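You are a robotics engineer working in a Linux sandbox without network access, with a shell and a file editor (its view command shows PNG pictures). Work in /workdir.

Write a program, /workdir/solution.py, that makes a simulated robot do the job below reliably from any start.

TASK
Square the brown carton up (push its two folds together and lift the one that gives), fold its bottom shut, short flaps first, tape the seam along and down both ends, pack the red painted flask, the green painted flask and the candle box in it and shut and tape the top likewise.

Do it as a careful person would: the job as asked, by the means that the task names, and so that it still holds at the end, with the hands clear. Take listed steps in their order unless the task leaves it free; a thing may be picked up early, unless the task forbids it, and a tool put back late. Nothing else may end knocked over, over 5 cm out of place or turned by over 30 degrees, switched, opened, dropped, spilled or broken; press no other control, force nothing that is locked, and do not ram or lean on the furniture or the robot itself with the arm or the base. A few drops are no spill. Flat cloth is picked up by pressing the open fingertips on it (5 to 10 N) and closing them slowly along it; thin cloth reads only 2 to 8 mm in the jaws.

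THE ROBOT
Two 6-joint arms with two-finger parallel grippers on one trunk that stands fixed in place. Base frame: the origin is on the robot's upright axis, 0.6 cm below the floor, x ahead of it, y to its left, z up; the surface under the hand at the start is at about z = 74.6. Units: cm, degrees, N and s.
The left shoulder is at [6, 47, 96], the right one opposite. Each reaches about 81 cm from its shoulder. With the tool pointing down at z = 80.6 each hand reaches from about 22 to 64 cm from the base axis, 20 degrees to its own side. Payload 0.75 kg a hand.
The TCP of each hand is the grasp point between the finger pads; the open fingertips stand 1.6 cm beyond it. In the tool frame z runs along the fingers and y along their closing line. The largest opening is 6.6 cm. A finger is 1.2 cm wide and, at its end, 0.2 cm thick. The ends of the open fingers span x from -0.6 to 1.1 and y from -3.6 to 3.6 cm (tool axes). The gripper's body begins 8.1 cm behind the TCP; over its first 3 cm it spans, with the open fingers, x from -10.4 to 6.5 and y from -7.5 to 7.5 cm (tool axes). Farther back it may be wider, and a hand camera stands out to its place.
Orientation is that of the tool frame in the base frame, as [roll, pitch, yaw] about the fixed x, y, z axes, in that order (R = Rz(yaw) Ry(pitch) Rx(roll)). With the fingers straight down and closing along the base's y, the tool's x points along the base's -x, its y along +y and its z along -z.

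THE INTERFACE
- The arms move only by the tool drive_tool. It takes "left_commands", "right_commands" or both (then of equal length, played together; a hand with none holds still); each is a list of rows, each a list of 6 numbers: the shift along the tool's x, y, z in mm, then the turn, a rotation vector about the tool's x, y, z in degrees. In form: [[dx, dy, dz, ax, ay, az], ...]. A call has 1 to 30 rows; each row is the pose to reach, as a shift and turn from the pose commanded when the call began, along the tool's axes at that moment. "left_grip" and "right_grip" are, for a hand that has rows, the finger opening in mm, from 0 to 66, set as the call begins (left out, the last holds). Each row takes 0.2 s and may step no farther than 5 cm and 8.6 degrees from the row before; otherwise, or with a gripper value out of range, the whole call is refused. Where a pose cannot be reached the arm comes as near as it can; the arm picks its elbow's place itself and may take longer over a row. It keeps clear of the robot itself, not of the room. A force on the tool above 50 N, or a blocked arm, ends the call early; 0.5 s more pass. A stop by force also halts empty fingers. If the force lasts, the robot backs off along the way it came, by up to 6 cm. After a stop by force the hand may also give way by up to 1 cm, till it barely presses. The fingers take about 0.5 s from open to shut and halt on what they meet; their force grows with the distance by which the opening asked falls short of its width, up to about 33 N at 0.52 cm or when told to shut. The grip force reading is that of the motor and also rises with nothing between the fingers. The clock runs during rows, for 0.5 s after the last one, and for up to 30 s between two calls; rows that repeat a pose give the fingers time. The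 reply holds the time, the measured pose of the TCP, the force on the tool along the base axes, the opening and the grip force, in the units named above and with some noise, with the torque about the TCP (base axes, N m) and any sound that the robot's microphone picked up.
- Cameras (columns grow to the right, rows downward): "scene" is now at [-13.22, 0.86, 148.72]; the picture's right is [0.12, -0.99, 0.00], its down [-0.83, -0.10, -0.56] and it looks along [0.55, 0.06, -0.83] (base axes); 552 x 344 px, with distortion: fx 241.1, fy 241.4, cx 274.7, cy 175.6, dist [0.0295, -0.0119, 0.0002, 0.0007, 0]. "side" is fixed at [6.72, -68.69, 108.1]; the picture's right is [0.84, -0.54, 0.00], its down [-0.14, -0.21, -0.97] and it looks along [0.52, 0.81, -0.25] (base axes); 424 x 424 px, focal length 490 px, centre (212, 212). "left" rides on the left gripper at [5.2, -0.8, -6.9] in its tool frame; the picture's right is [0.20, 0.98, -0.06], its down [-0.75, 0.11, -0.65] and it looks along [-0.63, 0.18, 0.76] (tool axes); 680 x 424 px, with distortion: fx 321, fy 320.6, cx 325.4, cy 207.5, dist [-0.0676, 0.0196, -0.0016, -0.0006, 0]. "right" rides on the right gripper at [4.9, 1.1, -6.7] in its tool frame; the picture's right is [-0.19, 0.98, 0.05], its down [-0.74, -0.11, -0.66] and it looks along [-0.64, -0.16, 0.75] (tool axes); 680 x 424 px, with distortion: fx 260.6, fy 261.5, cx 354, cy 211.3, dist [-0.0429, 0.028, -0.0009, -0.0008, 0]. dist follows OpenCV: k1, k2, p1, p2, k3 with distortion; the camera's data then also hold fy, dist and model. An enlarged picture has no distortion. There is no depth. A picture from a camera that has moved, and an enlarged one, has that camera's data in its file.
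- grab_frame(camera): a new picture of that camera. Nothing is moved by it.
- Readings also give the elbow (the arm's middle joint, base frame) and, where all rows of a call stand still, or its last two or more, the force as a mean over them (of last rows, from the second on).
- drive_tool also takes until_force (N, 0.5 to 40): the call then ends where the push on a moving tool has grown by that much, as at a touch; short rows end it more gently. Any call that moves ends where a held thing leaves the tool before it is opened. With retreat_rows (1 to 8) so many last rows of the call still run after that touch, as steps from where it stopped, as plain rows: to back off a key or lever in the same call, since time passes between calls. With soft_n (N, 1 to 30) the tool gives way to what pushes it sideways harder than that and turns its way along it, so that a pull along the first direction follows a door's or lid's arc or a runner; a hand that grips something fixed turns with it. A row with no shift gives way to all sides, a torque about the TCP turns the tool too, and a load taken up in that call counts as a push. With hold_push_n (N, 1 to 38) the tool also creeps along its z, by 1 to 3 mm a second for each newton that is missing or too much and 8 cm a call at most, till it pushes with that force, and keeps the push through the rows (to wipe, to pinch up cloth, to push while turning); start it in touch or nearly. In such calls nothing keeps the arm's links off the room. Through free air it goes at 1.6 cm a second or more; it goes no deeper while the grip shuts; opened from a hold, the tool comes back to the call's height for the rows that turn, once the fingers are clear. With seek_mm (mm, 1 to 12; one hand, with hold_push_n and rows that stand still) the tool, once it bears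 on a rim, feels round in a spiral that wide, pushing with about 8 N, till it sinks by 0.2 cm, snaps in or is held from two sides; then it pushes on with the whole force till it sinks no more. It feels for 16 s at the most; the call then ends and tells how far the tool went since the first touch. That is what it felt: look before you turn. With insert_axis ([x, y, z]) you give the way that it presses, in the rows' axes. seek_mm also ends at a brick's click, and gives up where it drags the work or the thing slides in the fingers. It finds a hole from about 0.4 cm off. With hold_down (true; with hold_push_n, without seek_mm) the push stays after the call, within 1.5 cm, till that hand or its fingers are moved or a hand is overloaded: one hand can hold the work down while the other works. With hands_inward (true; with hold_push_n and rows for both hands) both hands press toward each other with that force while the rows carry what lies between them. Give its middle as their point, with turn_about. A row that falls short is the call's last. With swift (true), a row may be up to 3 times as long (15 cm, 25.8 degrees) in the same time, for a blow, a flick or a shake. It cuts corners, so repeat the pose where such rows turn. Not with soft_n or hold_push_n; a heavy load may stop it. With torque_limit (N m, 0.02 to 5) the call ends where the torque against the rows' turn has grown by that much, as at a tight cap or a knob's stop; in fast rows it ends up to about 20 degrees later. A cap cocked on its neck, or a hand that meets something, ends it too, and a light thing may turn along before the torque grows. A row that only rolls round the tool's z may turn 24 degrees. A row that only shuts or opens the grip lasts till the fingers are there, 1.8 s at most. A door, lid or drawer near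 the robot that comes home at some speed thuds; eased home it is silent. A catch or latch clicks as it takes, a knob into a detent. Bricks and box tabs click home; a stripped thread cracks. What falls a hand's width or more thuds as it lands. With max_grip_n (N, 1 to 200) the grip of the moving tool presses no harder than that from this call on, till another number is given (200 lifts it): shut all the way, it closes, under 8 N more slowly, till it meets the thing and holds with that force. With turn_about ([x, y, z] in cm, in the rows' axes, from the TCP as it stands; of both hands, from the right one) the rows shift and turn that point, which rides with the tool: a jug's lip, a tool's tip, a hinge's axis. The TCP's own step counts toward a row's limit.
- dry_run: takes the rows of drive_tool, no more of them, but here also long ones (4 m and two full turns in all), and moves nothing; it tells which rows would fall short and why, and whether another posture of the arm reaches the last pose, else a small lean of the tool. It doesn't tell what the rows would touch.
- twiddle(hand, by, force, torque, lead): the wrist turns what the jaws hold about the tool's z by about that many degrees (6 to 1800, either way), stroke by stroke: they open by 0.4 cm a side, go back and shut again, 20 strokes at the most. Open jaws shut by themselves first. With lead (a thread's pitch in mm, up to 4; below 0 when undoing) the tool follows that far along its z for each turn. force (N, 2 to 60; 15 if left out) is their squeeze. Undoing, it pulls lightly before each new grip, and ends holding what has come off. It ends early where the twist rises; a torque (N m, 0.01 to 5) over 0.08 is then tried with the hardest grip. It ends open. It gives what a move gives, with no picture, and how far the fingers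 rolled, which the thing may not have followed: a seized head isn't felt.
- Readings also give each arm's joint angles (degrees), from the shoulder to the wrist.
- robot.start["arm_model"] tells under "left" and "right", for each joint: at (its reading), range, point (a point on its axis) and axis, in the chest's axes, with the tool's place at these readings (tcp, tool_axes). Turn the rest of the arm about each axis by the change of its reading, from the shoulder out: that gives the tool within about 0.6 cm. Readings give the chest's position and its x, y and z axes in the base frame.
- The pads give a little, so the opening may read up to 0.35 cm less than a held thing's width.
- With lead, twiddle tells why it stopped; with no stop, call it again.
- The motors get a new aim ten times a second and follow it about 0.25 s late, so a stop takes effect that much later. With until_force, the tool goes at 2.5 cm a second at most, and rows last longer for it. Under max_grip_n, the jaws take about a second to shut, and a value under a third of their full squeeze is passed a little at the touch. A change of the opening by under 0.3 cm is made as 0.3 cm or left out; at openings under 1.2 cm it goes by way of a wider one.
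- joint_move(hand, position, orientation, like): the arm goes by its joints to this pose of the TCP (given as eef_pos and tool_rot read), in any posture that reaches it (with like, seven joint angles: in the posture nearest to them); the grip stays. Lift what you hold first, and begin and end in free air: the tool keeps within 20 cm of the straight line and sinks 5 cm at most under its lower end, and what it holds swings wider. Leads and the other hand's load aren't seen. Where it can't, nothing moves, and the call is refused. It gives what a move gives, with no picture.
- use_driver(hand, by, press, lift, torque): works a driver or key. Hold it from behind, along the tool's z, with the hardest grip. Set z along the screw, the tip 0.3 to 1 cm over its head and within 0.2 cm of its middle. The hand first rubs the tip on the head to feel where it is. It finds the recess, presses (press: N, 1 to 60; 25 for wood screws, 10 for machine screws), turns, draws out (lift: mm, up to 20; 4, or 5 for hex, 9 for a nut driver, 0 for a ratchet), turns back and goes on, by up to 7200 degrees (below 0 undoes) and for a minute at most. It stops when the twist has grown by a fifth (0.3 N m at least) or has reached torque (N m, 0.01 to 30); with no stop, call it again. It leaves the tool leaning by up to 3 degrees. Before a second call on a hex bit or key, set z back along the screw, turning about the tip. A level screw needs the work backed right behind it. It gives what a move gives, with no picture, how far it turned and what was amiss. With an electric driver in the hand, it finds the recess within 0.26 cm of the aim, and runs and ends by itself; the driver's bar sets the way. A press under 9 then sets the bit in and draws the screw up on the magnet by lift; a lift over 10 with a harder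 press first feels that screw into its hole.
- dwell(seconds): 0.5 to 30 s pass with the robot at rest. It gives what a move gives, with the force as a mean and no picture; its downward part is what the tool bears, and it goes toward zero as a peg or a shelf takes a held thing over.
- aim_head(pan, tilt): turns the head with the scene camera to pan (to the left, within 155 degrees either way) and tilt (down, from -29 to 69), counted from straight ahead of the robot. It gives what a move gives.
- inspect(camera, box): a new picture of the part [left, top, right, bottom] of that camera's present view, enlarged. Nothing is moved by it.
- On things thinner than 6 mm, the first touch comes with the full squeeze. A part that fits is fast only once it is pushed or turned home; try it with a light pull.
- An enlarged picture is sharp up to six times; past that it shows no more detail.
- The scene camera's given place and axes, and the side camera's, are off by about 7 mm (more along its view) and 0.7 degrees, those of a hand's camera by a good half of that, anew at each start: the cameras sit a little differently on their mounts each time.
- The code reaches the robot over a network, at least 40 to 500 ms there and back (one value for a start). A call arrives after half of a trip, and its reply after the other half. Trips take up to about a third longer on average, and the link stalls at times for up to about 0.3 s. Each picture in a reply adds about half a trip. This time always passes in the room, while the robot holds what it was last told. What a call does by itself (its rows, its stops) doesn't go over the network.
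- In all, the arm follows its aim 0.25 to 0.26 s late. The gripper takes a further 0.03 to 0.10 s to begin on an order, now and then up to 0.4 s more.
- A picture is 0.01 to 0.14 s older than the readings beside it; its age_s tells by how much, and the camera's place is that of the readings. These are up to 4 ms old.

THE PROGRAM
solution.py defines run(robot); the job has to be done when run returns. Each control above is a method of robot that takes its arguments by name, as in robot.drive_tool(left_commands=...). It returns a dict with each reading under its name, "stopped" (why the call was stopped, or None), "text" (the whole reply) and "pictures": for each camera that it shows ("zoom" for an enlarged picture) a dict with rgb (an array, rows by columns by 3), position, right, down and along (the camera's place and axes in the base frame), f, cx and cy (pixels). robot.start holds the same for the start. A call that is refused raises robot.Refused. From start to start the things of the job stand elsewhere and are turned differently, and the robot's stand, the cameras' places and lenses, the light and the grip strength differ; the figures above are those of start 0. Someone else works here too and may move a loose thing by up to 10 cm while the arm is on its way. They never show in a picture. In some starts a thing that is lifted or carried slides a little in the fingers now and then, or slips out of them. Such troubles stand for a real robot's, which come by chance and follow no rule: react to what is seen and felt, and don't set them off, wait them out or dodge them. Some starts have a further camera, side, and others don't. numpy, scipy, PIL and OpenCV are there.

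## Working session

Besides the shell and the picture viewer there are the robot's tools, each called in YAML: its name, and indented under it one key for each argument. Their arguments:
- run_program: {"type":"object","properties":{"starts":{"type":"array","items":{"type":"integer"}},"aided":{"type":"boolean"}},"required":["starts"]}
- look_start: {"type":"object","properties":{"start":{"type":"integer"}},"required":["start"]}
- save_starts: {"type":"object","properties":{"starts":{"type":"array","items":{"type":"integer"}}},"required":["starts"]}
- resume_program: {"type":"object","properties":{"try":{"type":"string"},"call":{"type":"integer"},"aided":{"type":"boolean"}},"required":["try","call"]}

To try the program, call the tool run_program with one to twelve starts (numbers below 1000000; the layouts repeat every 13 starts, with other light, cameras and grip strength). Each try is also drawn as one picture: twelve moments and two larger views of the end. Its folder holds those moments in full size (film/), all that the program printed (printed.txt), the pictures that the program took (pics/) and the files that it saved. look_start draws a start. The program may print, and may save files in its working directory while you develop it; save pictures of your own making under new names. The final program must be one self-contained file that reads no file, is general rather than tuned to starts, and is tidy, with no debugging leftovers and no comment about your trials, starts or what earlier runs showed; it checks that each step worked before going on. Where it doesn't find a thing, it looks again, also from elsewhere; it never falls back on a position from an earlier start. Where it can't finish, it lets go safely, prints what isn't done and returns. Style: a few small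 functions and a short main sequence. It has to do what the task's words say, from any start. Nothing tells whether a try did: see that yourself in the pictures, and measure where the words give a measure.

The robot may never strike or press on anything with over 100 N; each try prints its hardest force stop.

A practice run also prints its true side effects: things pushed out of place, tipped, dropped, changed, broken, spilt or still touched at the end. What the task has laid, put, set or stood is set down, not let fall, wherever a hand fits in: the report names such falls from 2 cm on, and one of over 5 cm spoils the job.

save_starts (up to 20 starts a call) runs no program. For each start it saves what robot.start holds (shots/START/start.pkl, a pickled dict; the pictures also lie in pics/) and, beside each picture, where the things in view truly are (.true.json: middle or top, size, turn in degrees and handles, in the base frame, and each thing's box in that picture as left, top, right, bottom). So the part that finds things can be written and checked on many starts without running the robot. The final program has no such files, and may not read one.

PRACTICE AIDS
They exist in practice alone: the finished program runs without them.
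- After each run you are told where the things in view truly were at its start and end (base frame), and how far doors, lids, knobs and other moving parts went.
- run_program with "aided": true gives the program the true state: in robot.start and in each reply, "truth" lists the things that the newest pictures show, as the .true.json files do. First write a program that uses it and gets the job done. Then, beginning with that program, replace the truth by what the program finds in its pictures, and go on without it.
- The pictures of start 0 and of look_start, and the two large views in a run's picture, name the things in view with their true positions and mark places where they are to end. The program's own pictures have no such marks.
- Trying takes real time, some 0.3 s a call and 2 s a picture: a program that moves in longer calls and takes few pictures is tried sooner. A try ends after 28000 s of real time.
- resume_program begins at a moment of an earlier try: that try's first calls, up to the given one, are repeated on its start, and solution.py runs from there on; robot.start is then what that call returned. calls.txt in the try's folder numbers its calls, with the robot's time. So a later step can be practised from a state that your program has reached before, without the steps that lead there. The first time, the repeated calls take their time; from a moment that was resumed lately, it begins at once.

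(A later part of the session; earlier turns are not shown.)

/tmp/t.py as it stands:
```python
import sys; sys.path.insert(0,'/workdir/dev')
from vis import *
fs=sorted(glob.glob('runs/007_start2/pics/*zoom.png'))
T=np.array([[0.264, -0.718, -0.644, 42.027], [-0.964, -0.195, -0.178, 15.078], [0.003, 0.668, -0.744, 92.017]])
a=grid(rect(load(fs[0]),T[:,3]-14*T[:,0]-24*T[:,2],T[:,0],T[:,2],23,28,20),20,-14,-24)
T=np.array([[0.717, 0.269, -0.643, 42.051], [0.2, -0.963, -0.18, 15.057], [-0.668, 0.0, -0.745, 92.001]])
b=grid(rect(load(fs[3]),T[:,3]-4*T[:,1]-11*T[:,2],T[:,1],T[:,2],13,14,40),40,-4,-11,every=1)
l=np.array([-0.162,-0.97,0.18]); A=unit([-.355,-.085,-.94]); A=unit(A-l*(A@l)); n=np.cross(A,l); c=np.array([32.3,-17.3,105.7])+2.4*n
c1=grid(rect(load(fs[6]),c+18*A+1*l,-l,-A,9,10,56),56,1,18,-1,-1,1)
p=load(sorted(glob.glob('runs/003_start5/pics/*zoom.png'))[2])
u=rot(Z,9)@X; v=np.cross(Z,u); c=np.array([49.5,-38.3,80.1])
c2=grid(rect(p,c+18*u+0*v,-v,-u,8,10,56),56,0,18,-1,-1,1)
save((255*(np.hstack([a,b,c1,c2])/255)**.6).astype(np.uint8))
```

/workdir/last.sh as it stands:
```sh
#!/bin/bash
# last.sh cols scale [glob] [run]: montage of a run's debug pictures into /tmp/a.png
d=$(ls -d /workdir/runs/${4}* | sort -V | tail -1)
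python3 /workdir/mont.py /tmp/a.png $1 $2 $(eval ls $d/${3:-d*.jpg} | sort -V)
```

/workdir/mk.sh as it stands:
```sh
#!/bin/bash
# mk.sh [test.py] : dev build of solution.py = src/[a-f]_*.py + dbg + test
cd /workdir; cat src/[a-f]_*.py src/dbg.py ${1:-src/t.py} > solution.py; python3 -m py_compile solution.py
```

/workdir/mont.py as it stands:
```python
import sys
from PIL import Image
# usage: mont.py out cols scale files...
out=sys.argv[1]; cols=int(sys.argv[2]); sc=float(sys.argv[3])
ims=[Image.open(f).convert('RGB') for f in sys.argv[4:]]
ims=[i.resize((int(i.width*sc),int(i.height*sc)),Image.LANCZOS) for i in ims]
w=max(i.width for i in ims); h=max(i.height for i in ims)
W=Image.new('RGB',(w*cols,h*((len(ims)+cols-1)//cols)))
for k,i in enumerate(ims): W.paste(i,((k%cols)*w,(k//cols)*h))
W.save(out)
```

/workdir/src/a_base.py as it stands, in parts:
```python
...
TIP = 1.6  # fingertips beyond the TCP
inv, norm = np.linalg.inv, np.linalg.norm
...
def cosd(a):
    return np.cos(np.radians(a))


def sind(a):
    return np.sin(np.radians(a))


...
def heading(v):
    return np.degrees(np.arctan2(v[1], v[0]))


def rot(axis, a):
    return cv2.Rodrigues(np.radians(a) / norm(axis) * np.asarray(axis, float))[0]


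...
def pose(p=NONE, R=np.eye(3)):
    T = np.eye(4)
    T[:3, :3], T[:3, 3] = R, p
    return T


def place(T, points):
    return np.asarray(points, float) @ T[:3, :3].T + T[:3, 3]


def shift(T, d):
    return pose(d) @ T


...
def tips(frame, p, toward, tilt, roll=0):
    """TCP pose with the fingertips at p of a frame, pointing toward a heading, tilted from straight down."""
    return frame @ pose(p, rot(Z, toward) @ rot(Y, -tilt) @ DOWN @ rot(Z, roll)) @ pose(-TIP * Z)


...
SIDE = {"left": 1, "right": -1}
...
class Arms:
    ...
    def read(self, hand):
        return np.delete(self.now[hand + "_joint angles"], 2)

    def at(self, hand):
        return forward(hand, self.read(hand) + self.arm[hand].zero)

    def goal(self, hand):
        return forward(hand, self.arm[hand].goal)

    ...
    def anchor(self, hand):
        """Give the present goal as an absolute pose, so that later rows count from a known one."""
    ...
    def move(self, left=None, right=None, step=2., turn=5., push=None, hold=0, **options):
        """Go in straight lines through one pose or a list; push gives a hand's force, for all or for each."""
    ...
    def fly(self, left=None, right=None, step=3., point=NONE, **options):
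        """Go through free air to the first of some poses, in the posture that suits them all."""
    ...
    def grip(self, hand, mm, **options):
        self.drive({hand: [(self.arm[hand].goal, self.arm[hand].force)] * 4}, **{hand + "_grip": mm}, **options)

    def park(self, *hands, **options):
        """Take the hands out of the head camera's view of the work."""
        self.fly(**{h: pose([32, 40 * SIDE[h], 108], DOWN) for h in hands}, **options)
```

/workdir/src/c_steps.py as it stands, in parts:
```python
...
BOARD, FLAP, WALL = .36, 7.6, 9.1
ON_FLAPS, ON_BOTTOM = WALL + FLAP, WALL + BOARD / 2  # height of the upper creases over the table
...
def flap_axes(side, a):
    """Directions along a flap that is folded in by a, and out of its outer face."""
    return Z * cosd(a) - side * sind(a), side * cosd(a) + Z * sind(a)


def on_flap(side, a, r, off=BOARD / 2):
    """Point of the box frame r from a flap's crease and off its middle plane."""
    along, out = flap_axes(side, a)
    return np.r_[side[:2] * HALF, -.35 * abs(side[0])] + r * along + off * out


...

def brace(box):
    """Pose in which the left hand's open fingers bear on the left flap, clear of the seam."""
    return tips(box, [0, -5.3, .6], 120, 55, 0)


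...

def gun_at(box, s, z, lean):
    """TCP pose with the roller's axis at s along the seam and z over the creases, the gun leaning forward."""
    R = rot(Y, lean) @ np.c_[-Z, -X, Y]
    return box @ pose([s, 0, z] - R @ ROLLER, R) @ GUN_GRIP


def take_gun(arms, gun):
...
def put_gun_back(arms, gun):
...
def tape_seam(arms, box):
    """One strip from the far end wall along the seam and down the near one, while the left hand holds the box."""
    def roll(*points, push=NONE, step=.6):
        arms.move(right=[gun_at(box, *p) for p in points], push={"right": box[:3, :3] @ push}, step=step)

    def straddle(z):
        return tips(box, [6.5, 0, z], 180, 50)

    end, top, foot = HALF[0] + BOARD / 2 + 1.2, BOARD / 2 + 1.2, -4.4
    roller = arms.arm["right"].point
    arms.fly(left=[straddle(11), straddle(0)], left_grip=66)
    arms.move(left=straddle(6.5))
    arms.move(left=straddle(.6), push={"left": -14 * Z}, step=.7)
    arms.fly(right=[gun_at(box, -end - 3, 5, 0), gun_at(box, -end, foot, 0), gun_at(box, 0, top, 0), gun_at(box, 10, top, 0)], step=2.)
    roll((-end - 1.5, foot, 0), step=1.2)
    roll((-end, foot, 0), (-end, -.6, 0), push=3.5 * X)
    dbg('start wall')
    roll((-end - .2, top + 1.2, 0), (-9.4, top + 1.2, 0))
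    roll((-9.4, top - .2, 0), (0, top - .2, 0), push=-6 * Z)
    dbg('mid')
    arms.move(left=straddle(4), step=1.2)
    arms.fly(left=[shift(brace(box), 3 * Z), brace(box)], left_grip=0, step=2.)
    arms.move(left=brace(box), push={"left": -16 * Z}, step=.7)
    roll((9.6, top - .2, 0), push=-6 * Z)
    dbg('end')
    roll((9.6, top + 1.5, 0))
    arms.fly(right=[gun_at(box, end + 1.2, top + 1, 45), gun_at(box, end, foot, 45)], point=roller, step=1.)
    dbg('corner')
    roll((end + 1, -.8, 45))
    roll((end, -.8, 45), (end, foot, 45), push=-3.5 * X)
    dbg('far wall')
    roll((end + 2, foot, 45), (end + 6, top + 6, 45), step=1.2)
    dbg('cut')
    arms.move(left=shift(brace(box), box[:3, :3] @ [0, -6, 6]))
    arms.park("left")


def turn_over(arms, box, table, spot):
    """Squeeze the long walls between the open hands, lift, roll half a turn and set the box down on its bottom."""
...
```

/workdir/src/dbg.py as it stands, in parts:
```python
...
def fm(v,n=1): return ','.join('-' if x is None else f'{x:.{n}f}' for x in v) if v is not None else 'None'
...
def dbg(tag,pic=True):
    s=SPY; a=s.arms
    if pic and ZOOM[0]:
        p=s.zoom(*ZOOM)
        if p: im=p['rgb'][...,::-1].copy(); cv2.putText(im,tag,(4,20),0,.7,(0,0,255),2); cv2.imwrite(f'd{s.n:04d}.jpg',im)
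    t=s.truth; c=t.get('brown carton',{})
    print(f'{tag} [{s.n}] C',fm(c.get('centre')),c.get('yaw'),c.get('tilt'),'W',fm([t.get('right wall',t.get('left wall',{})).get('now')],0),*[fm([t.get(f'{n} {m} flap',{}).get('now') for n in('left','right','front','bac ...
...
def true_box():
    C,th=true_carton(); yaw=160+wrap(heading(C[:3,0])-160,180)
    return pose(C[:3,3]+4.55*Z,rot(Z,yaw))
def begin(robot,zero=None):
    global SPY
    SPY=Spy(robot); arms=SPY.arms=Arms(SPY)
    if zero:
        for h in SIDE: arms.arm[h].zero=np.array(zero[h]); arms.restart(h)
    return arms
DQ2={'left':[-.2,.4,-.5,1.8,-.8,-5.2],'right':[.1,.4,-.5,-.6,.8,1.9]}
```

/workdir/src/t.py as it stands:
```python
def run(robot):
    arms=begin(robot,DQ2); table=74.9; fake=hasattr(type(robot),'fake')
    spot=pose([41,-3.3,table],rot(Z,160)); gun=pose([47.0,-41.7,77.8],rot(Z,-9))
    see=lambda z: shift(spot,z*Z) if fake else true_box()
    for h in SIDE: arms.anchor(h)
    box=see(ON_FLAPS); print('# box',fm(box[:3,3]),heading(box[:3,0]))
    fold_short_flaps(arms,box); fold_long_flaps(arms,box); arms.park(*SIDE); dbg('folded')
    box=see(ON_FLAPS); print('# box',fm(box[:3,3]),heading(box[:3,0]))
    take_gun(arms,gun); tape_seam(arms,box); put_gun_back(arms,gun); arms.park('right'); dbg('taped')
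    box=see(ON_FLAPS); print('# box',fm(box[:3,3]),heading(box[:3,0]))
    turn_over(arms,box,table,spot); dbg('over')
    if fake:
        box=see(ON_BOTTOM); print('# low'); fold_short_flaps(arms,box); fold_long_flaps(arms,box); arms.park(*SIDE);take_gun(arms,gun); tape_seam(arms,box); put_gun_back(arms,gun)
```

View /tmp/a.png

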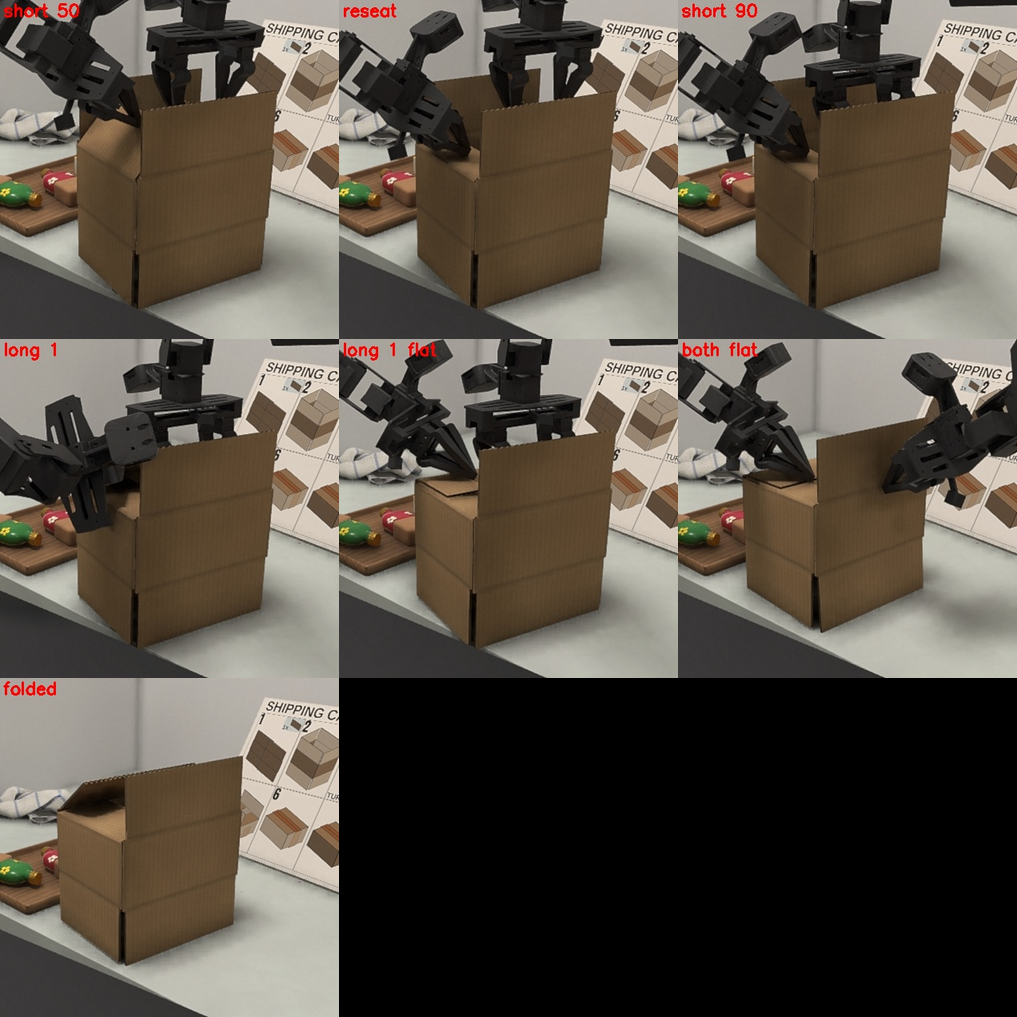

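```bash
cd /workdir && cat dev/e7_long.py; for r in 026 027 028 029 030; do echo == $r; cut -c1-170 runs/${r}_start2/printed.txt | head -24; done
```

```text
def run(robot):
    b=Bot(robot,DQ2); table=74.9
    C,th=where(b); c=C[:3,3]; u=C[:3,0]; e=C[:3,:3]@[cosd(th),0,sind(th)]; n=C[:3,2]
    def look(tag,pic=1):
        if pic: b.show(tag); b.zoom('side',c+5*Z,20)
        b.grab('scene'); b.state(tag)
    def rad(o,a): return Z*cosd(a)-o*sind(a)
    def nrm(o,a): return o*cosd(a)+Z*sind(a)
    def on(s,a,r,gap=0): return c+s*e*7.68+4.55*Z+r*rad(s*n,a)+gap*nrm(s*n,a)
    RA=aim(-Z,u); PA=c+3.3*e+4.2*Z
    b.move(right=shift(b.cmd['right'],6*Z),left=shift(b.cmd['left'],6*Z+4*Y))
    b.jm('right',tip(PA+5*Z+u,rot(e,15)@RA)); b.grip('right',66)
    b.move(right=[tip(PA+3*Z,rot(e,8)@RA),tip(PA,rot(e,5)@RA)],step=.7); look('hold',0)
    def B(a,back=0): return pose(on(-1,a,5.8)-(6.5+back)*u,aim(u*sind(60)-rad(-n,a)*cosd(60),-nrm(-n,a)))
    b.jm('left',B(0,8)); b.move(left=B(0,6),left_grip=35); b.move(left=B(0),step=1); b.grip('left',0)
    for A in((15,30),(45,62)):
        b.move(left=[B(a) for a in A],push={'left':[-4*nrm(-n,a)-4*rad(-n,a) for a in A]},step=.7); look(A[-1])
    b.move(right=tip(PA+10*Z+3*u,rot(e,20)@RA)); look('out',0)
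    RR=lean(-u,50,rev=True)
    b.jm('right',tip(on(1,0,11,2.5),RR)); b.move(right=tip(on(1,0,6,2),RR),right_grip=0)
    for A in((0,15,30,45),(60,75,90)):
        b.move(right=[tip(on(1,a,6-a/60,.5),RR) for a in A],push={'right':[-min(7,a/3)*nrm(n,a) for a in A]},step=.7); look(A[-1])
    b.move(left=B(40),step=.7); b.grip('left',20); b.move(left=B(40,8)); look('free')
== 026
135 C 34.5,-5.7,87.1 -87.0 90 W 87,93,87 bot 118,126,-1,-1 top 0,0,2,-0
rel C 34.7,-5.8,87.1 -88.0 90 W 87,93,87 bot 67,71,-1,-1 top 0,0,1,1
135 C 34.3,-5.5,87.1 -88.0 90 W 87,93,87 bot 119,128,-1,-1 top 0,0,2,0
rel C 34.6,-5.6,87.1 -89.0 90 W 88,92,88 bot 69,77,-1,-1 top 0,0,1,1
32 l p 35.5,-5.7,97.8 e -1.7,-1.0,0.5 F -13,14,4 g 0.0
32 r p 50.7,-9.6,97.6 e 2.6,-2.5,0.4 F 18,0,3 g 0.0
32 C 35.3,-5.2,87.1 -106.0 90 W 90,90,90 bot 70,77,9,6 top 0,0,0,1
62 l p 35.9,-6.6,97.7 e -3.2,-1.9,2.2 F -19,19,15 g 0.0
62 r p 50.8,-11.1,97.8 e 4.6,-3.9,2.3 F 23,-2,11 g 0.0
62 C 35.7,-6.0,87.1 -109.0 90 W 90,90,90 bot 70,77,10,7 top 0,0,-1,1
92 l p 36.4,-7.1,97.5 e -3.5,-2.5,4.5 F -19,19,28 g 0.0
92 r p 51.5,-11.9,96.7 e 6.1,-4.6,3.7 F 21,-9,24 g 0.0
92 C 36.1,-6.4,87.1 -110.0 90 W 90,90,90 bot 71,77,10,7 top 0,0,-3,4
rel l p 35.4,-5.2,97.6 e -0.9,-0.4,0.0 F 3,-6,-0 g 0.0
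rel r p 50.7,-9.0,97.4 e 1.6,-1.9,-0.2 F -6,-7,-2 g 0.0
rel C 35.9,-4.9,87.1 -105.0 86 W 90,90,90 bot 71,76,10,7 top 0,0,1,0
== 027
  JM LIMIT right 45,56,14,1,109,41
Traceback (most recent call last):
  File "solution.py", line 185, in run
    b.jm('right',tip(PA+5*Z+u,RA)); b.grip('right',66)
                                    ~~~~~~^^^^^^^^^^^^
  File "solution.py", line 120, in grip
    return s.move(**{h:s.cmd[h],h+'_grip':mm},hold=n-1,**k)
           ~~~~~~^^^^^^^^^^^^^^^^^^^^^^^^^^^^^^^^^^^^^^^^^^
  File "solution.py", line 97, in move
    if ((q<LO).any() or (q>HI).any() or abs(q-q0).max()>30) and not warned: raise RuntimeError(f'LIMIT {h} {fm(q,0)} {fm(q0,0)}')
                                                                            ^^^^^^^^^^^^^^^^^^^^^^^^^^^^^^^^^^^^^^^^^^^^^^^^^^^^^
RuntimeError: LIMIT right 45,56,14,1,109,41 45,56,14,1,109,41
== 028
hold l p 42.8,7.1,103.6 e 0.1,0.5,0.7 F 2,-2,-3 g 0.0
hold r p 46.1,-6.3,92.8 e 0.1,-0.2,-0.1 F -2,-4,3 g 6.52
hold C 35.1,-5.6,87.1 -88.0 90 W 88,92,88 bot 88,93,-1,-1 top 0,0,1,0
30 l p 35.8,-6.0,98.8 e -0.9,-0.8,0.7 F -5,8,5 g 0.0
30 r p 46.4,-6.6,92.8 e 0.4,-0.5,-0.1 F -3,-3,2 g 6.59
30 C 35.5,-6.4,87.1 -87.0 90 W 89,91,89 bot 89,94,13,-1 top 0,0,0,2
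90 l p 37.1,-6.8,93.4 e -2.3,-1.6,0.5 F -5,-3,6 g 0.0
90 r p 46.4,-6.6,92.7 e 0.5,-0.5,-0.2 F -3,-5,1 g 6.59
90 C 37.9,-6.6,87.1 -83.0 90 W 87,93,87 bot 89,94,12,-1 top 0,0,-1,3
out l p 39.5,-5.2,91.4 e 0.0,-0.0,-0.1 F -1,1,3 g 0.0
out r p 46.2,-9.2,100.5 e 0.1,0.1,-0.3 F 12,10,2 g 6.55
out C 40.8,-5.4,87.1 -88.0 90 W 89,91,89 bot 75,69,6,-1 top 0,0,-2,2
== 029
hold C 35.1,-5.6,87.1 -88.0 90 W 87,93,87 bot 88,93,-1,-1 top 0,0,1,0
30 l p 37.9,0.7,96.5 e 0.3,0.0,-0.2 F -6,5,7 g 0.25
30 r p 46.1,-6.2,92.8 e 0.1,-0.1,-0.1 F -1,-1,3 g 6.55
30 C 35.1,-5.7,87.1 -88.0 90 W 88,92,88 bot 89,94,28,-1 top 0,0,1,1
62 l p 40.1,0.8,94.2 e 0.3,0.1,-0.2 F -3,3,7 g 0.25
62 r p 46.0,-6.1,92.8 e 0.1,-0.1,-0.1 F -3,-2,2 g 6.55
62 C 35.0,-5.7,87.1 -87.0 90 W 88,92,88 bot 89,94,61,-1 top 0,0,2,-0
out C 34.7,-5.7,87.1 -88.0 90 W 88,92,88 bot 89,86,61,-1 top 0,0,3,-0
45 l p 39.0,0.3,94.0 e -0.8,-0.5,-0.3 F -3,2,6 g 0.25
45 r p 46.5,-7.2,96.4 e -0.5,0.1,-0.3 F 10,2,4 g 0.0
45 C 33.5,-6.1,87.0 -90.0 90 W 90,90,90 bot 88,88,63,40 top 0,0,8,-0
90 l p 39.0,0.3,94.0 e -0.8,-0.5,-0.3 F -3,2,6 g 0.25
90 r p 46.4,-7.1,94.9 e 0.5,0.3,1.8 F 2,-1,22 g 0.0
90 C 33.6,-6.1,87.0 -90.0 90 W 90,90,90 bot 88,88,63,54 top 0,0,8,-0
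  TXT left hand out of reach, approached as far as the arm can: row 1 (row 1: the arm can't take that pose from this posture; short by 0.0 cm and 3.0 degrees)
free l p 38.0,8.7,96.1 e -0.1,0.0,0.0 F 7,-4,-3 g 2.02
free r p 46.1,-7.2,93.2 e 0.2,0.1,0.0 F 4,2,12 g 0.0
free C 33.7,-5.7,87.1 -89.0 90 W 88,92,88 bot 89,90,47,86 top 0,0,5,0
== 030
free C 33.5,-5.7,87.1 -90.0 90 W 88,92,88 bot 88,88,35,47 top 0,0,2,0
free l p 37.9,8.7,96.0 e 0.0,0.0,0.0 F 7,-5,-2 g 2.02
free r p 40.1,-29.9,101.5 e 0.1,0.1,-0.1 F 8,3,1 g 0.0
free C 33.5,-5.7,87.1 -90.0 90 W 88,92,88 bot 88,88,35,47 top 0,0,2,0
held l p 41.1,2.0,93.1 e -0.1,0.0,-0.1 F 1,-1,21 g 6.59
held r p 40.0,-30.0,101.4 e 0.0,0.0,-0.2 F 8,5,0 g 0.0
held C 33.4,-5.7,87.1 -90.0 90 W 88,92,88 bot 90,90,90,90 top 0,0,2,0
lift gun tilt 0 slip c 0.4,-0.0,0.3 h 0.4,0.1,-0.0 e -0.4,-0.1,-0.5 F 2,0,-10 T -0.0,0.2,0.1 g 2.2
ready l p 41.1,2.0,93.2 e -0.0,0.0,-0.1 F 1,-1,21 g 6.59
ready r p 41.0,-32.6,106.9 e -0.1,0.1,0.3 F -0,1,-2 g 2.2
ready C 33.4,-5.7,87.1 -90.0 90 W 88,92,88 bot 90,90,90,90 top 0,0,2,0
```

```bash
cd /workdir && cat > src/t2.py <<'EOF'
def run(robot):
    arms=begin(robot,DQ2); table=74.9
    for h in SIDE: arms.anchor(h)
    box=true_box(); print('# box',fm(box[:3,3]),heading(box[:3,0]))
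    R=box[:3,:3]
    def left(a, off=.6, up=0): return tips(box, on_flap(-Y, a, 5.2, off) + [3, 0, up], 125, 58)
    def right(a, off=.6, up=0,r=5.6): return tips(box, on_flap(Y, a, r, off) + [-1.5, 0, up], -75, 55)
    arms.move(left=left(90), push={"left": -15 * Z}, step=.7)
    arms.move(right=right(0, 2.5))
    for a in [0,5,10,15,20,25,30,38,45]:
        push=-min(6, a / 3) * R @ flap_axes(Y, a)[1]
        arms.move(left(90), right(a), step=.6, push={"left": -push * [1, 1, 0] - 15 * Z, "right": push})
        dbg(str(a)); print('    F',[fm(R.T@arms.now[h+'_ft_force']) for h in SIDE], 'tip', fm(place(inv(box)@arms.at('right'),TIP*Z)))
EOF
./mk.sh src/t2.py
```

```text
(no output)
```

resume_program:
  try: "042_start2"
  call: 99
  aided: true

```text
start 2: the program ran to its end; ended at 202 s after 25 calls; force stops 0; side effects: carton back bottom is still touched; carton front bottom is still touched; picture: runs/043_start2/film.png
truly, at the start (base frame, cm): brown carton middle [45.2, -2.1, 75.1], turned -90.0 degrees; red painted flask middle [49.3, 22.9, 77.1], turned 73.0 degrees; brown carton inside top [41.2, -2.1, 82.8], turned -90.0 degrees; green painted flask middle [41.1, 27.8, 77.1], turned -84.0 degrees; candle box middle [57.5, 23.0, 77.0], turned -122.0 degrees; order tray middle [49.0, 24.3, 75.8], turned -99.0 degrees; brown carton back bottom flap middle [36.7, -17.1, 76.0], turned to 0.0 degrees (shut 90.0, open 0.0); brown carton front bottom flap middle [36.8, -2.1, 75.1], turned to 0.0 degrees (shut 90.0, open 0.0); brown carton left bottom flap middle [37.2, 0.4, 75.8], turned to 0.0 degrees (shut 90.0, open 0.0); brown carton right bottom flap middle [37.1, -19.6, 75.4], turned to -0.0 degrees (shut 90.0, open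 0.0); brown carton back wall middle [45.1, -17.1, 76.0], turned to 178.0 degrees (shut 90.0, open 0.0); brown carton left wall middle [45.2, 0.4, 75.8], turned to 2.0 degrees (shut 90.0, open 0.0); brown carton back top flap middle [53.5, -17.2, 76.0], turned to 0.0 degrees (shut 90.0, open 0.0); brown carton left top flap middle [53.2, 0.3, 75.8], turned to 0.0 degrees (shut 90.0, open 0.0); brown carton front top flap middle [53.6, -2.2, 75.1], turned to 0.0 degrees (shut 90.0, open 0.0); checked cloth middle [71.2, 49.9, 77.0], its own corners [[78.0, 49.3, 78.0], [76.5, 41.9, 75.1], [77.1, 43.8, 77.8], [67.5, 60.9, 75.0]], 22% lying open
truly, at the end (base frame, cm): brown carton middle [45.0, 6.1, 87.0], turned 161.0 degrees; red painted flask middle [49.3, 22.9, 77.1], turned 73.0 degrees; brown carton inside top [42.5, -1.1, 91.0], turned 161.0 degrees; green painted flask middle [41.1, 27.8, 77.1], turned -84.0 degrees; candle box middle [57.5, 23.0, 77.0], turned -122.0 degrees; brown carton right bottom flap middle [36.1, 0.9, 91.2], turned to 90.0 degrees (shut 90.0, open 0.0); brown carton back bottom flap middle [39.6, -7.5, 95.4], turned to 10.8 degrees (shut 90.0, open 0.0); brown carton front bottom flap middle [43.8, 2.5, 91.6], turned to 90.3 degrees (shut 90.0, open 0.0); brown carton right wall middle [32.6, 2.3, 87.0], turned to 87.4 degrees (shut 90.0, open 0.0); brown carton back wall middle [39.3, -8.2, 87.1], turned to 92.6 degrees (shut 90.0, open 0.0); brown carton left bottom flap middle [48.2, -3.0, 91.2], turned to 90.0 degrees (shut 90.0, open 0.0); brown carton right top flap middle [32.5, 2.3, 79.0], turned to -0.0 degrees (shut 90.0, open 0.0); brown carton left wall middle [51.8, -4.4, 87.0], turned to 87.4 degrees (shut 90.0, open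 0.0); brown carton front top flap middle [44.8, 5.4, 78.7], turned to 9.7 degrees (shut 90.0, open 0.0); brown carton back top flap middle [39.2, -8.4, 78.7], turned to -2.6 degrees (shut 90.0, open 0.0); brown carton left top flap middle [51.8, -4.5, 79.0], turned to 0.0 degrees (shut 90.0, open 0.0)
truly, parts that move: brown carton back bottom flap turns from 90 (shut) to 0 (open) degrees: 0 at the start, -1 to 10.9 on the way, 10.8 at the end; brown carton front bottom flap turns from 90 (shut) to 0 (open) degrees: 0 at the start, -1.4 to 90.4 on the way, 90.3 at the end; brown carton left bottom flap turns from 90 (shut) to 0 (open) degrees: 0 at the start, 0 to 94 on the way, 90 at the end; brown carton right bottom flap turns from 90 (shut) to 0 (open) degrees: -0 at the start, -0 to 105.3 on the way, 90 at the end; brown carton back wall turns from 90 (shut) to 0 (open) degrees: 178 at the start, 92 to 178 on the way, 92.6 at the end; brown carton left wall turns from 90 (shut) to 0 (open) degrees: 2 at the start, 2 to 88 on the way, 87.4 at the end; brown carton back top flap turns from 90 (shut) to 0 (open) degrees: 0 at the start, -3.1 to 1 on the way, -2.6 at the end; brown carton left top flap turns from 90 (shut) to 0 (open) degrees: 0 at the start, 0 to 0 on the way, 0 at the end
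  jm left
  jm right
# box 40.6,-3.4,91.6 158.20216136936617
0 [9] C 43.8,3.6,87.1 158.0 90 W 87 90,90,90,-1 0,-0,2,-0 e-0.1,-0.2,0.0 e0.0,-0.0,-0.2 
    F ['6.4,-0.9,18.5', '4.5,4.9,0.0'] tip -1.5,8.3,5.4
5 [11] C 43.8,3.6,87.1 158.0 90 W 87 90,90,90,2 0,-0,2,-0 e-0.3,-0.4,0.0 e0.1,0.0,-0.2 
    F ['2.7,-1.9,19.0', '3.3,7.2,0.7'] tip -1.6,7.8,5.4
10 [13] C 44.0,4.0,87.1 158.0 90 W 87 90,90,90,4 0,-0,5,-3 e-0.7,-0.7,0.0 e0.0,0.1,-0.3 
    F ['4.5,-1.4,17.4', '3.7,6.9,0.4'] tip -1.5,7.2,5.3
15 [15] C 44.1,4.4,87.0 158.0 90 W 87 90,90,90,4 0,-0,8,-3 e-1.2,-1.1,-0.0 e-0.0,0.1,-0.2 
    F ['1.9,-0.3,18.6', '3.4,7.4,0.2'] tip -1.4,6.7,5.4
20 [17] C 44.6,5.1,87.0 157.0 90 W 87 90,90,90,3 0,-0,6,-2 e-1.5,-1.2,-0.2 e-0.1,0.4,-0.4 
    F ['3.6,-1.9,17.4', '2.8,7.3,1.3'] tip -1.2,6.0,5.1
25 [19] C 44.6,5.1,87.0 157.0 90 W 87 90,90,90,6 0,-0,6,-2 e-1.5,-1.2,-0.2 e-0.0,0.1,-0.5 
    F ['3.3,-2.3,17.1', '4.2,7.9,0.2'] tip -1.4,5.8,4.8
30 [21] C 44.6,5.2,87.0 157.0 90 W 87 90,90,90,10 0,-0,7,-3 e-1.5,-1.2,-0.3 e0.1,-0.0,-0.5 
    F ['7.2,-3.7,18.2', '3.4,11.1,0.8'] tip -1.6,5.4,4.6
38 [23] C 44.8,5.6,87.0 159.0 90 W 87 90,90,90,11 0,-0,8,-3 e-1.1,-1.0,-0.3 e0.2,-0.2,-0.6 
    F ['1.7,-2.9,17.5', '3.8,11.6,2.2'] tip -1.7,4.8,4.2
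45 [25] C 45.0,6.1,87.0 161.0 90 W 87 90,90,90,11 0,-0,10,-3 e-0.8,-0.7,-0.4 e0.3,-0.4,-0.8 
    F ['3.3,-3.4,16.8', '2.4,10.0,2.9'] tip -2.0,4.4,3.6
```

```bash
cd /workdir && python3 - <<'EOF'
s=open('src/c_steps.py').read()
a=s.index('def brace(box):'); b=s.index('def gun_at(')
s=s[:a]+'''def brace(box, s, tilt, a=90, off=BOARD / 2):
    """Pose of the open left hand with one fingertip on the left flap and, once that is flat, one on its wall."""
    p = on_flap(-Y, a, 6.6 * cosd(tilt) - BOARD, off) + [s, -3.3 * cosd(tilt), -3.3 * sind(tilt)]
    return tips(box, p, 90, tilt, 90)


def fold_long_flaps(arms, box):
    """The left hand folds its flap over the held short ones by a pinch; the right hand pushes the other down."""
    def pinch(a, back=0):
        along, out = flap_axes(-Y, a)
        z = -X * sind(60) - along * cosd(60)
        return box @ pose(on_flap(-Y, a, 5.8, 0) + (6.5 + back) * X, np.c_[np.cross(out, z), out, z])

    def left(*angle):
        return brace(box, 7, 42, *angle)

    def right(a, off=.6, up=0):
        return tips(box, on_flap(Y, a, 6.4 - a / 90, off) + [5, 0, up], -85, 55)

    R = box[:3, :3]
    if not SKIP:
        arms.fly(left=[pinch(0, 8), pinch(62)], left_grip=45)
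        arms.move(left=pinch(0), step=1.)
        arms.grip("left", 0)
        A = [15, 30, 45, 62]
        arms.move(left=[pinch(a) for a in A], push={"left": [-4 * R @ sum(flap_axes(-Y, a)) for a in A]}, step=.7)
        dbg('long 1')
        arms.move(left=pinch(36), step=.7)
        arms.grip("left", 30)
        arms.move(left=pinch(36, 8))
    arms.fly(left=[shift(left(15, 2), 7 * R[:, 0]), left(90)], left_grip=66)
    arms.move(left=left(15, 2))
    dbg('ready')
    A = [30, 45, 60, 75, 90]
    arms.move(left=[left(a) for a in A], push={"left": [(30 - a) / 8 * R @ flap_axes(-Y, a)[1] for a in A]}, step=.7)
    arms.move(left=left(90), push={"left": -12 * Z}, step=.7)
    dbg('long 1 flat')
    arms.move(right=tips(box, [-3, 2, 10], -90, 20))
    arms.fly(right=[right(0, 2.5, 5), right(90)], right_grip=0)
    arms.move(right=right(0, 2.5))
    for A in [0,7, 15], [30], [45], [60], [75, 90]:
        push = np.array([-min(6, a / 2) * R @ flap_axes(Y, a)[1] for a in A])
        arms.move(left(90), [right(a) for a in A], step=.6, push={"left": -push * [1, 1, 0] - 12 * Z, "right": push})
        dbg(str(A[-1]))
    arms.move(right=right(90), push={"right": -10 * Z}, hold=8)
    dbg('both flat')
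    arms.move(*[shift(arms.goal(h), R @ [0, -6 * s, 10]) for h, s in SIDE.items()], step=1.2)


'''+s[b:]
s=s.replace('''    arms.fly(left=[shift(brace(box), 3 * Z), brace(box)], left_grip=0, step=2.)
    arms.move(left=brace(box), push={"left": -16 * Z}, step=.7)''','''    arms.fly(left=[shift(hold, box[:3, :3] @ [3, -3, 7]), hold], step=2.)
    arms.move(left=shift(hold, box[:3, :3] @ [0, -1, 1]))
    arms.move(left=hold, push={"left": -14 * Z}, step=.7)''').replace("arms.move(left=shift(brace(box), box[:3, :3] @ [0, -6, 6]))","arms.move(left=shift(hold, box[:3, :3] @ [0, -6, 8]))").replace('''    roller = arms.arm["right"].point
''','''    roller, hold = arms.arm["right"].point, brace(box, 0, 60)
''')
open('src/c_steps.py','w').write(s)
EOF
echo "SKIP=0" >> src/dbg.py
cat > src/t2.py <<'EOF'
SKIP=1
def run(robot):
    arms=begin(robot,DQ2); table=74.9
    spot=pose([41,-3.3,table],rot(Z,160)); gun=pose([47.0,-41.7,77.8],rot(Z,-9))
    for h in SIDE: arms.anchor(h)
    arms.move(right=arms.goal('right'),push={'right':-6*Z})
    box=shift(spot,ON_FLAPS*Z)
    fold_long_flaps(arms,box); arms.park(*SIDE); dbg('folded')
    box=true_box(); print('# box',fm(box[:3,3]),heading(box[:3,0]))
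    if norm(box[:2,3]-spot[:2,3])>2.5: return
    take_gun(arms,gun); tape_seam(arms,box); put_gun_back(arms,gun); arms.park('right'); dbg('taped')
    box=true_box(); print('# box',fm(box[:3,3]),heading(box[:3,0]))
    turn_over(arms,box,table,spot); dbg('over')
EOF
./mk.sh; python3 fake.py; ./mk.sh src/t2.py
```

```text
# box 41.0,-3.3,91.6 160.0
# box 41.0,-3.3,91.6 160.0
# box 41.0,-3.3,91.6 160.0
# [[np.float64(16.053478056649098), np.float64(13.41911621320375)], [np.float64(15.43435836699129), np.float64(26.339387127777414)]]
# low
```

resume_program:
  try: "042_start2"
  call: 91
  aided: true

```text
start 2: the program ran to its end; ended at 394 s after 98 calls; force stops 0; side effects: none; picture: runs/044_start2/film.png
truly, at the start (base frame, cm): brown carton middle [45.2, -2.1, 75.1], turned -90.0 degrees; red painted flask middle [49.3, 22.9, 77.1], turned 73.0 degrees; brown carton inside top [41.2, -2.1, 82.8], turned -90.0 degrees; green painted flask middle [41.1, 27.8, 77.1], turned -84.0 degrees; candle box middle [57.5, 23.0, 77.0], turned -122.0 degrees; order tray middle [49.0, 24.3, 75.8], turned -99.0 degrees; brown carton back bottom flap middle [36.7, -17.1, 76.0], turned to 0.0 degrees (shut 90.0, open 0.0); brown carton front bottom flap middle [36.8, -2.1, 75.1], turned to 0.0 degrees (shut 90.0, open 0.0); brown carton left bottom flap middle [37.2, 0.4, 75.8], turned to 0.0 degrees (shut 90.0, open 0.0); brown carton right bottom flap middle [37.1, -19.6, 75.4], turned to -0.0 degrees (shut 90.0, open 0.0); brown carton back wall middle [45.1, -17.1, 76.0], turned to 178.0 degrees (shut 90.0, open 0.0); brown carton left wall middle [45.2, 0.4, 75.8], turned to 2.0 degrees (shut 90.0, open 0.0); brown carton back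 top flap middle [53.5, -17.2, 76.0], turned to 0.0 degrees (shut 90.0, open 0.0); brown carton left top flap middle [53.2, 0.3, 75.8], turned to 0.0 degrees (shut 90.0, open 0.0); brown carton front top flap middle [53.6, -2.2, 75.1], turned to 0.0 degrees (shut 90.0, open 0.0); checked cloth middle [71.2, 49.9, 77.0], its own corners [[78.0, 49.3, 78.0], [76.5, 41.9, 75.1], [77.1, 43.8, 77.8], [67.5, 60.9, 75.0]], 22% lying open
truly, at the end (base frame, cm): brown carton middle [38.1, 5.8, 87.1], turned 157.0 degrees; red painted flask middle [49.3, 22.9, 77.1], turned 73.0 degrees; brown carton inside top [35.0, -1.3, 91.0], turned 157.0 degrees; green painted flask middle [41.1, 27.8, 77.1], turned -84.0 degrees; candle box middle [57.5, 23.0, 77.0], turned -122.0 degrees; red tape gun middle [47.4, -41.8, 77.8], turned -9.0 degrees; brown carton back wall middle [31.5, -8.1, 87.1], turned to 92.5 degrees (shut 90.0, open 0.0); brown carton back bottom flap middle [33.0, -4.6, 91.6], turned to 90.2 degrees (shut 90.0, open 0.0); order tray middle [49.0, 24.3, 75.8], turned -99.0 degrees; brown carton front bottom flap middle [36.6, 2.2, 91.6], turned to 90.2 degrees (shut 90.0, open 0.0); brown carton left wall middle [44.1, -5.2, 87.1], turned to 87.5 degrees (shut 90.0, open 0.0); brown carton right bottom flap middle [28.8, 1.2, 91.3], turned to 89.9 degrees (shut 90.0, open 0.0); brown carton back top flap middle [31.4, -8.2, 78.7], turned to -0.4 degrees (shut 90.0, open 0.0); brown carton right wall middle [25.4, 2.8, 87.1], turned to 87.5 degrees (shut 90.0, open 0.0)
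truly, parts that move: brown carton back bottom flap turns from 90 (shut) to 0 (open) degrees: 0 at the start, -1 to 90.3 on the way, 90.2 at the end; brown carton front bottom flap turns from 90 (shut) to 0 (open) degrees: 0 at the start, -1.4 to 90.4 on the way, 90.2 at the end; brown carton left bottom flap turns from 90 (shut) to 0 (open) degrees: 0 at the start, 0 to 94.5 on the way, 90 at the end; brown carton right bottom flap turns from 90 (shut) to 0 (open) degrees: -0 at the start, -0 to 105.3 on the way, 89.9 at the end; brown carton back wall turns from 90 (shut) to 0 (open) degrees: 178 at the start, 91.9 to 178 on the way, 92.5 at the end; brown carton left wall turns from 90 (shut) to 0 (open) degrees: 2 at the start, 2 to 88.1 on the way, 87.5 at the end; brown carton back top flap turns from 90 (shut) to 0 (open) degrees: 0 at the start, -5.3 to 1.4 on the way, -0.4 at the end; brown carton left top flap turns from 90 (shut) to 0 (open) degrees: 0 at the start, -0.1 to 0 on the way, -0.1 at the end
  jm left
  jm right
ready [9] C 43.7,3.6,87.1 158.0 90 W 88 94,94,29,-1 0,-0,1,0 e0.0,-0.0,-0.2 e-0.0,-0.0,-0.0 
long 1 flat [12] C 43.7,3.5,87.1 158.0 90 W 88 94,94,90,-1 0,-0,1,1 e-0.1,-0.2,-0.4 e-0.1,-0.1,-0.0 
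15 [17] C 43.7,3.6,87.1 158.0 90 W 88 90,90,90,14 0,-0,1,1 e-0.2,-0.2,-0.4 e0.1,0.1,-0.3 
30 [19] C 43.7,3.6,87.1 158.0 90 W 88 90,90,90,28 0,-0,1,1 e-0.1,-0.2,-0.4 e0.2,-0.1,-0.3 
45 [21] C 43.7,3.6,87.1 158.0 90 W 88 90,90,90,44 0,-0,1,0 e-0.1,-0.1,-0.4 e0.1,-0.1,-0.2 
60 [23] C 43.7,3.6,87.1 158.0 90 W 88 90,90,90,62 0,-0,1,0 e-0.1,-0.1,-0.4 e0.2,-0.0,-0.2 
90 [25] C 43.7,3.6,87.1 158.0 90 W 88 90,90,90,90 0,-0,1,0 e-0.0,-0.2,-0.4 e0.2,-0.0,0.2 
both flat [27] C 43.7,3.6,87.1 158.0 90 W 88 90,90,90,90 0,-0,1,0 e-0.0,-0.2,-0.4 e0.2,-0.0,0.2 
folded [31] C 43.5,4.5,87.1 159.0 90 W 88 88,88,52,50 0,-0,2,-1 e0.1,-0.2,-0.1 e0.2,-0.0,-0.3 
# box 40.4,-2.5,91.6 158.57909119973334
start wall [45] C 43.2,4.6,87.2 159.0 90 W 88 90,90,90,90 0,-0,1,-0 e-0.1,-0.1,-0.2 e0.0,0.1,-0.2 
mid [48] C 43.4,4.4,87.1 159.0 90 W 88 90,90,90,90 0,-0,0,1 e-0.2,-0.1,-0.2 e0.3,-0.3,0.5  rip rip, rip, rip
end [55] C 43.2,3.8,87.1 159.0 90 W 88 90,90,90,90 0,-0,-5,1 e0.2,0.0,-0.4 e0.4,-0.2,0.5  rip, rip, rip
corner [61] C 43.5,3.9,87.1 163.0 90 W 88 90,90,90,90 0,-0,1,1 e0.6,0.1,-0.4 e-0.1,-0.0,0.3  snap
far wall [64] C 43.5,3.9,87.1 163.0 90 W 88 90,90,90,90 0,-0,1,1 e0.6,0.1,-0.4 e0.4,-0.1,0.4 
cut [66] C 43.5,3.9,87.1 163.0 90 W 88 90,90,90,90 0,-0,1,1 e0.6,0.1,-0.4 e0.1,0.1,0.2 
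taped [78] C 43.0,5.3,87.1 162.0 90 W 88 90,90,90,90 0,-0,2,1 e0.0,-0.2,-0.1 e0.1,0.1,0.0 
# box 40.4,-1.9,91.6 162.30695508731927
# [[np.float64(17.569218123905912), np.float64(13.41911621320375)], [np.float64(16.416844856952693), np.float64(26.419575671537604)]]
squeeze [85] C 43.1,5.5,87.1 162.0 90 W 88 -,90,90,90 0,-0,2,1 e0.4,-0.0,-0.1 e0.2,-0.1,-0.3 
lift [87] C 43.0,5.5,88.4 162.0 90 W 88 -,90,90,90 0,-0,1,1 e0.0,-0.0,-0.1 e0.1,0.0,0.2 
half [89] C 40.7,5.3,87.1 162.0 90 W 88 -,90,90,90 -0,0,-1,1 e0.0,-0.5,1.4 e0.5,-0.1,0.8 
full [91] C 37.0,6.4,87.9 159.0 90 W 88 -,90,90,90 -0,0,0,1 e-0.4,-0.4,-0.1 e-0.5,0.7,0.4 
down [93] C 38.6,6.6,87.1 156.0 90 W 88 -,90,90,90 -0,0,4,-5 e0.5,0.1,1.5 e0.2,0.9,1.6 
over [98] C 38.1,5.8,87.1 157.0 90 W 88 -,90,90,90 -0,0,-0,-0 e0.1,-0.1,-0.2 e0.1,0.2,-0.2
```

```bash
cd /workdir && ./last.sh 5 0.7
```

```text
(no output)
```

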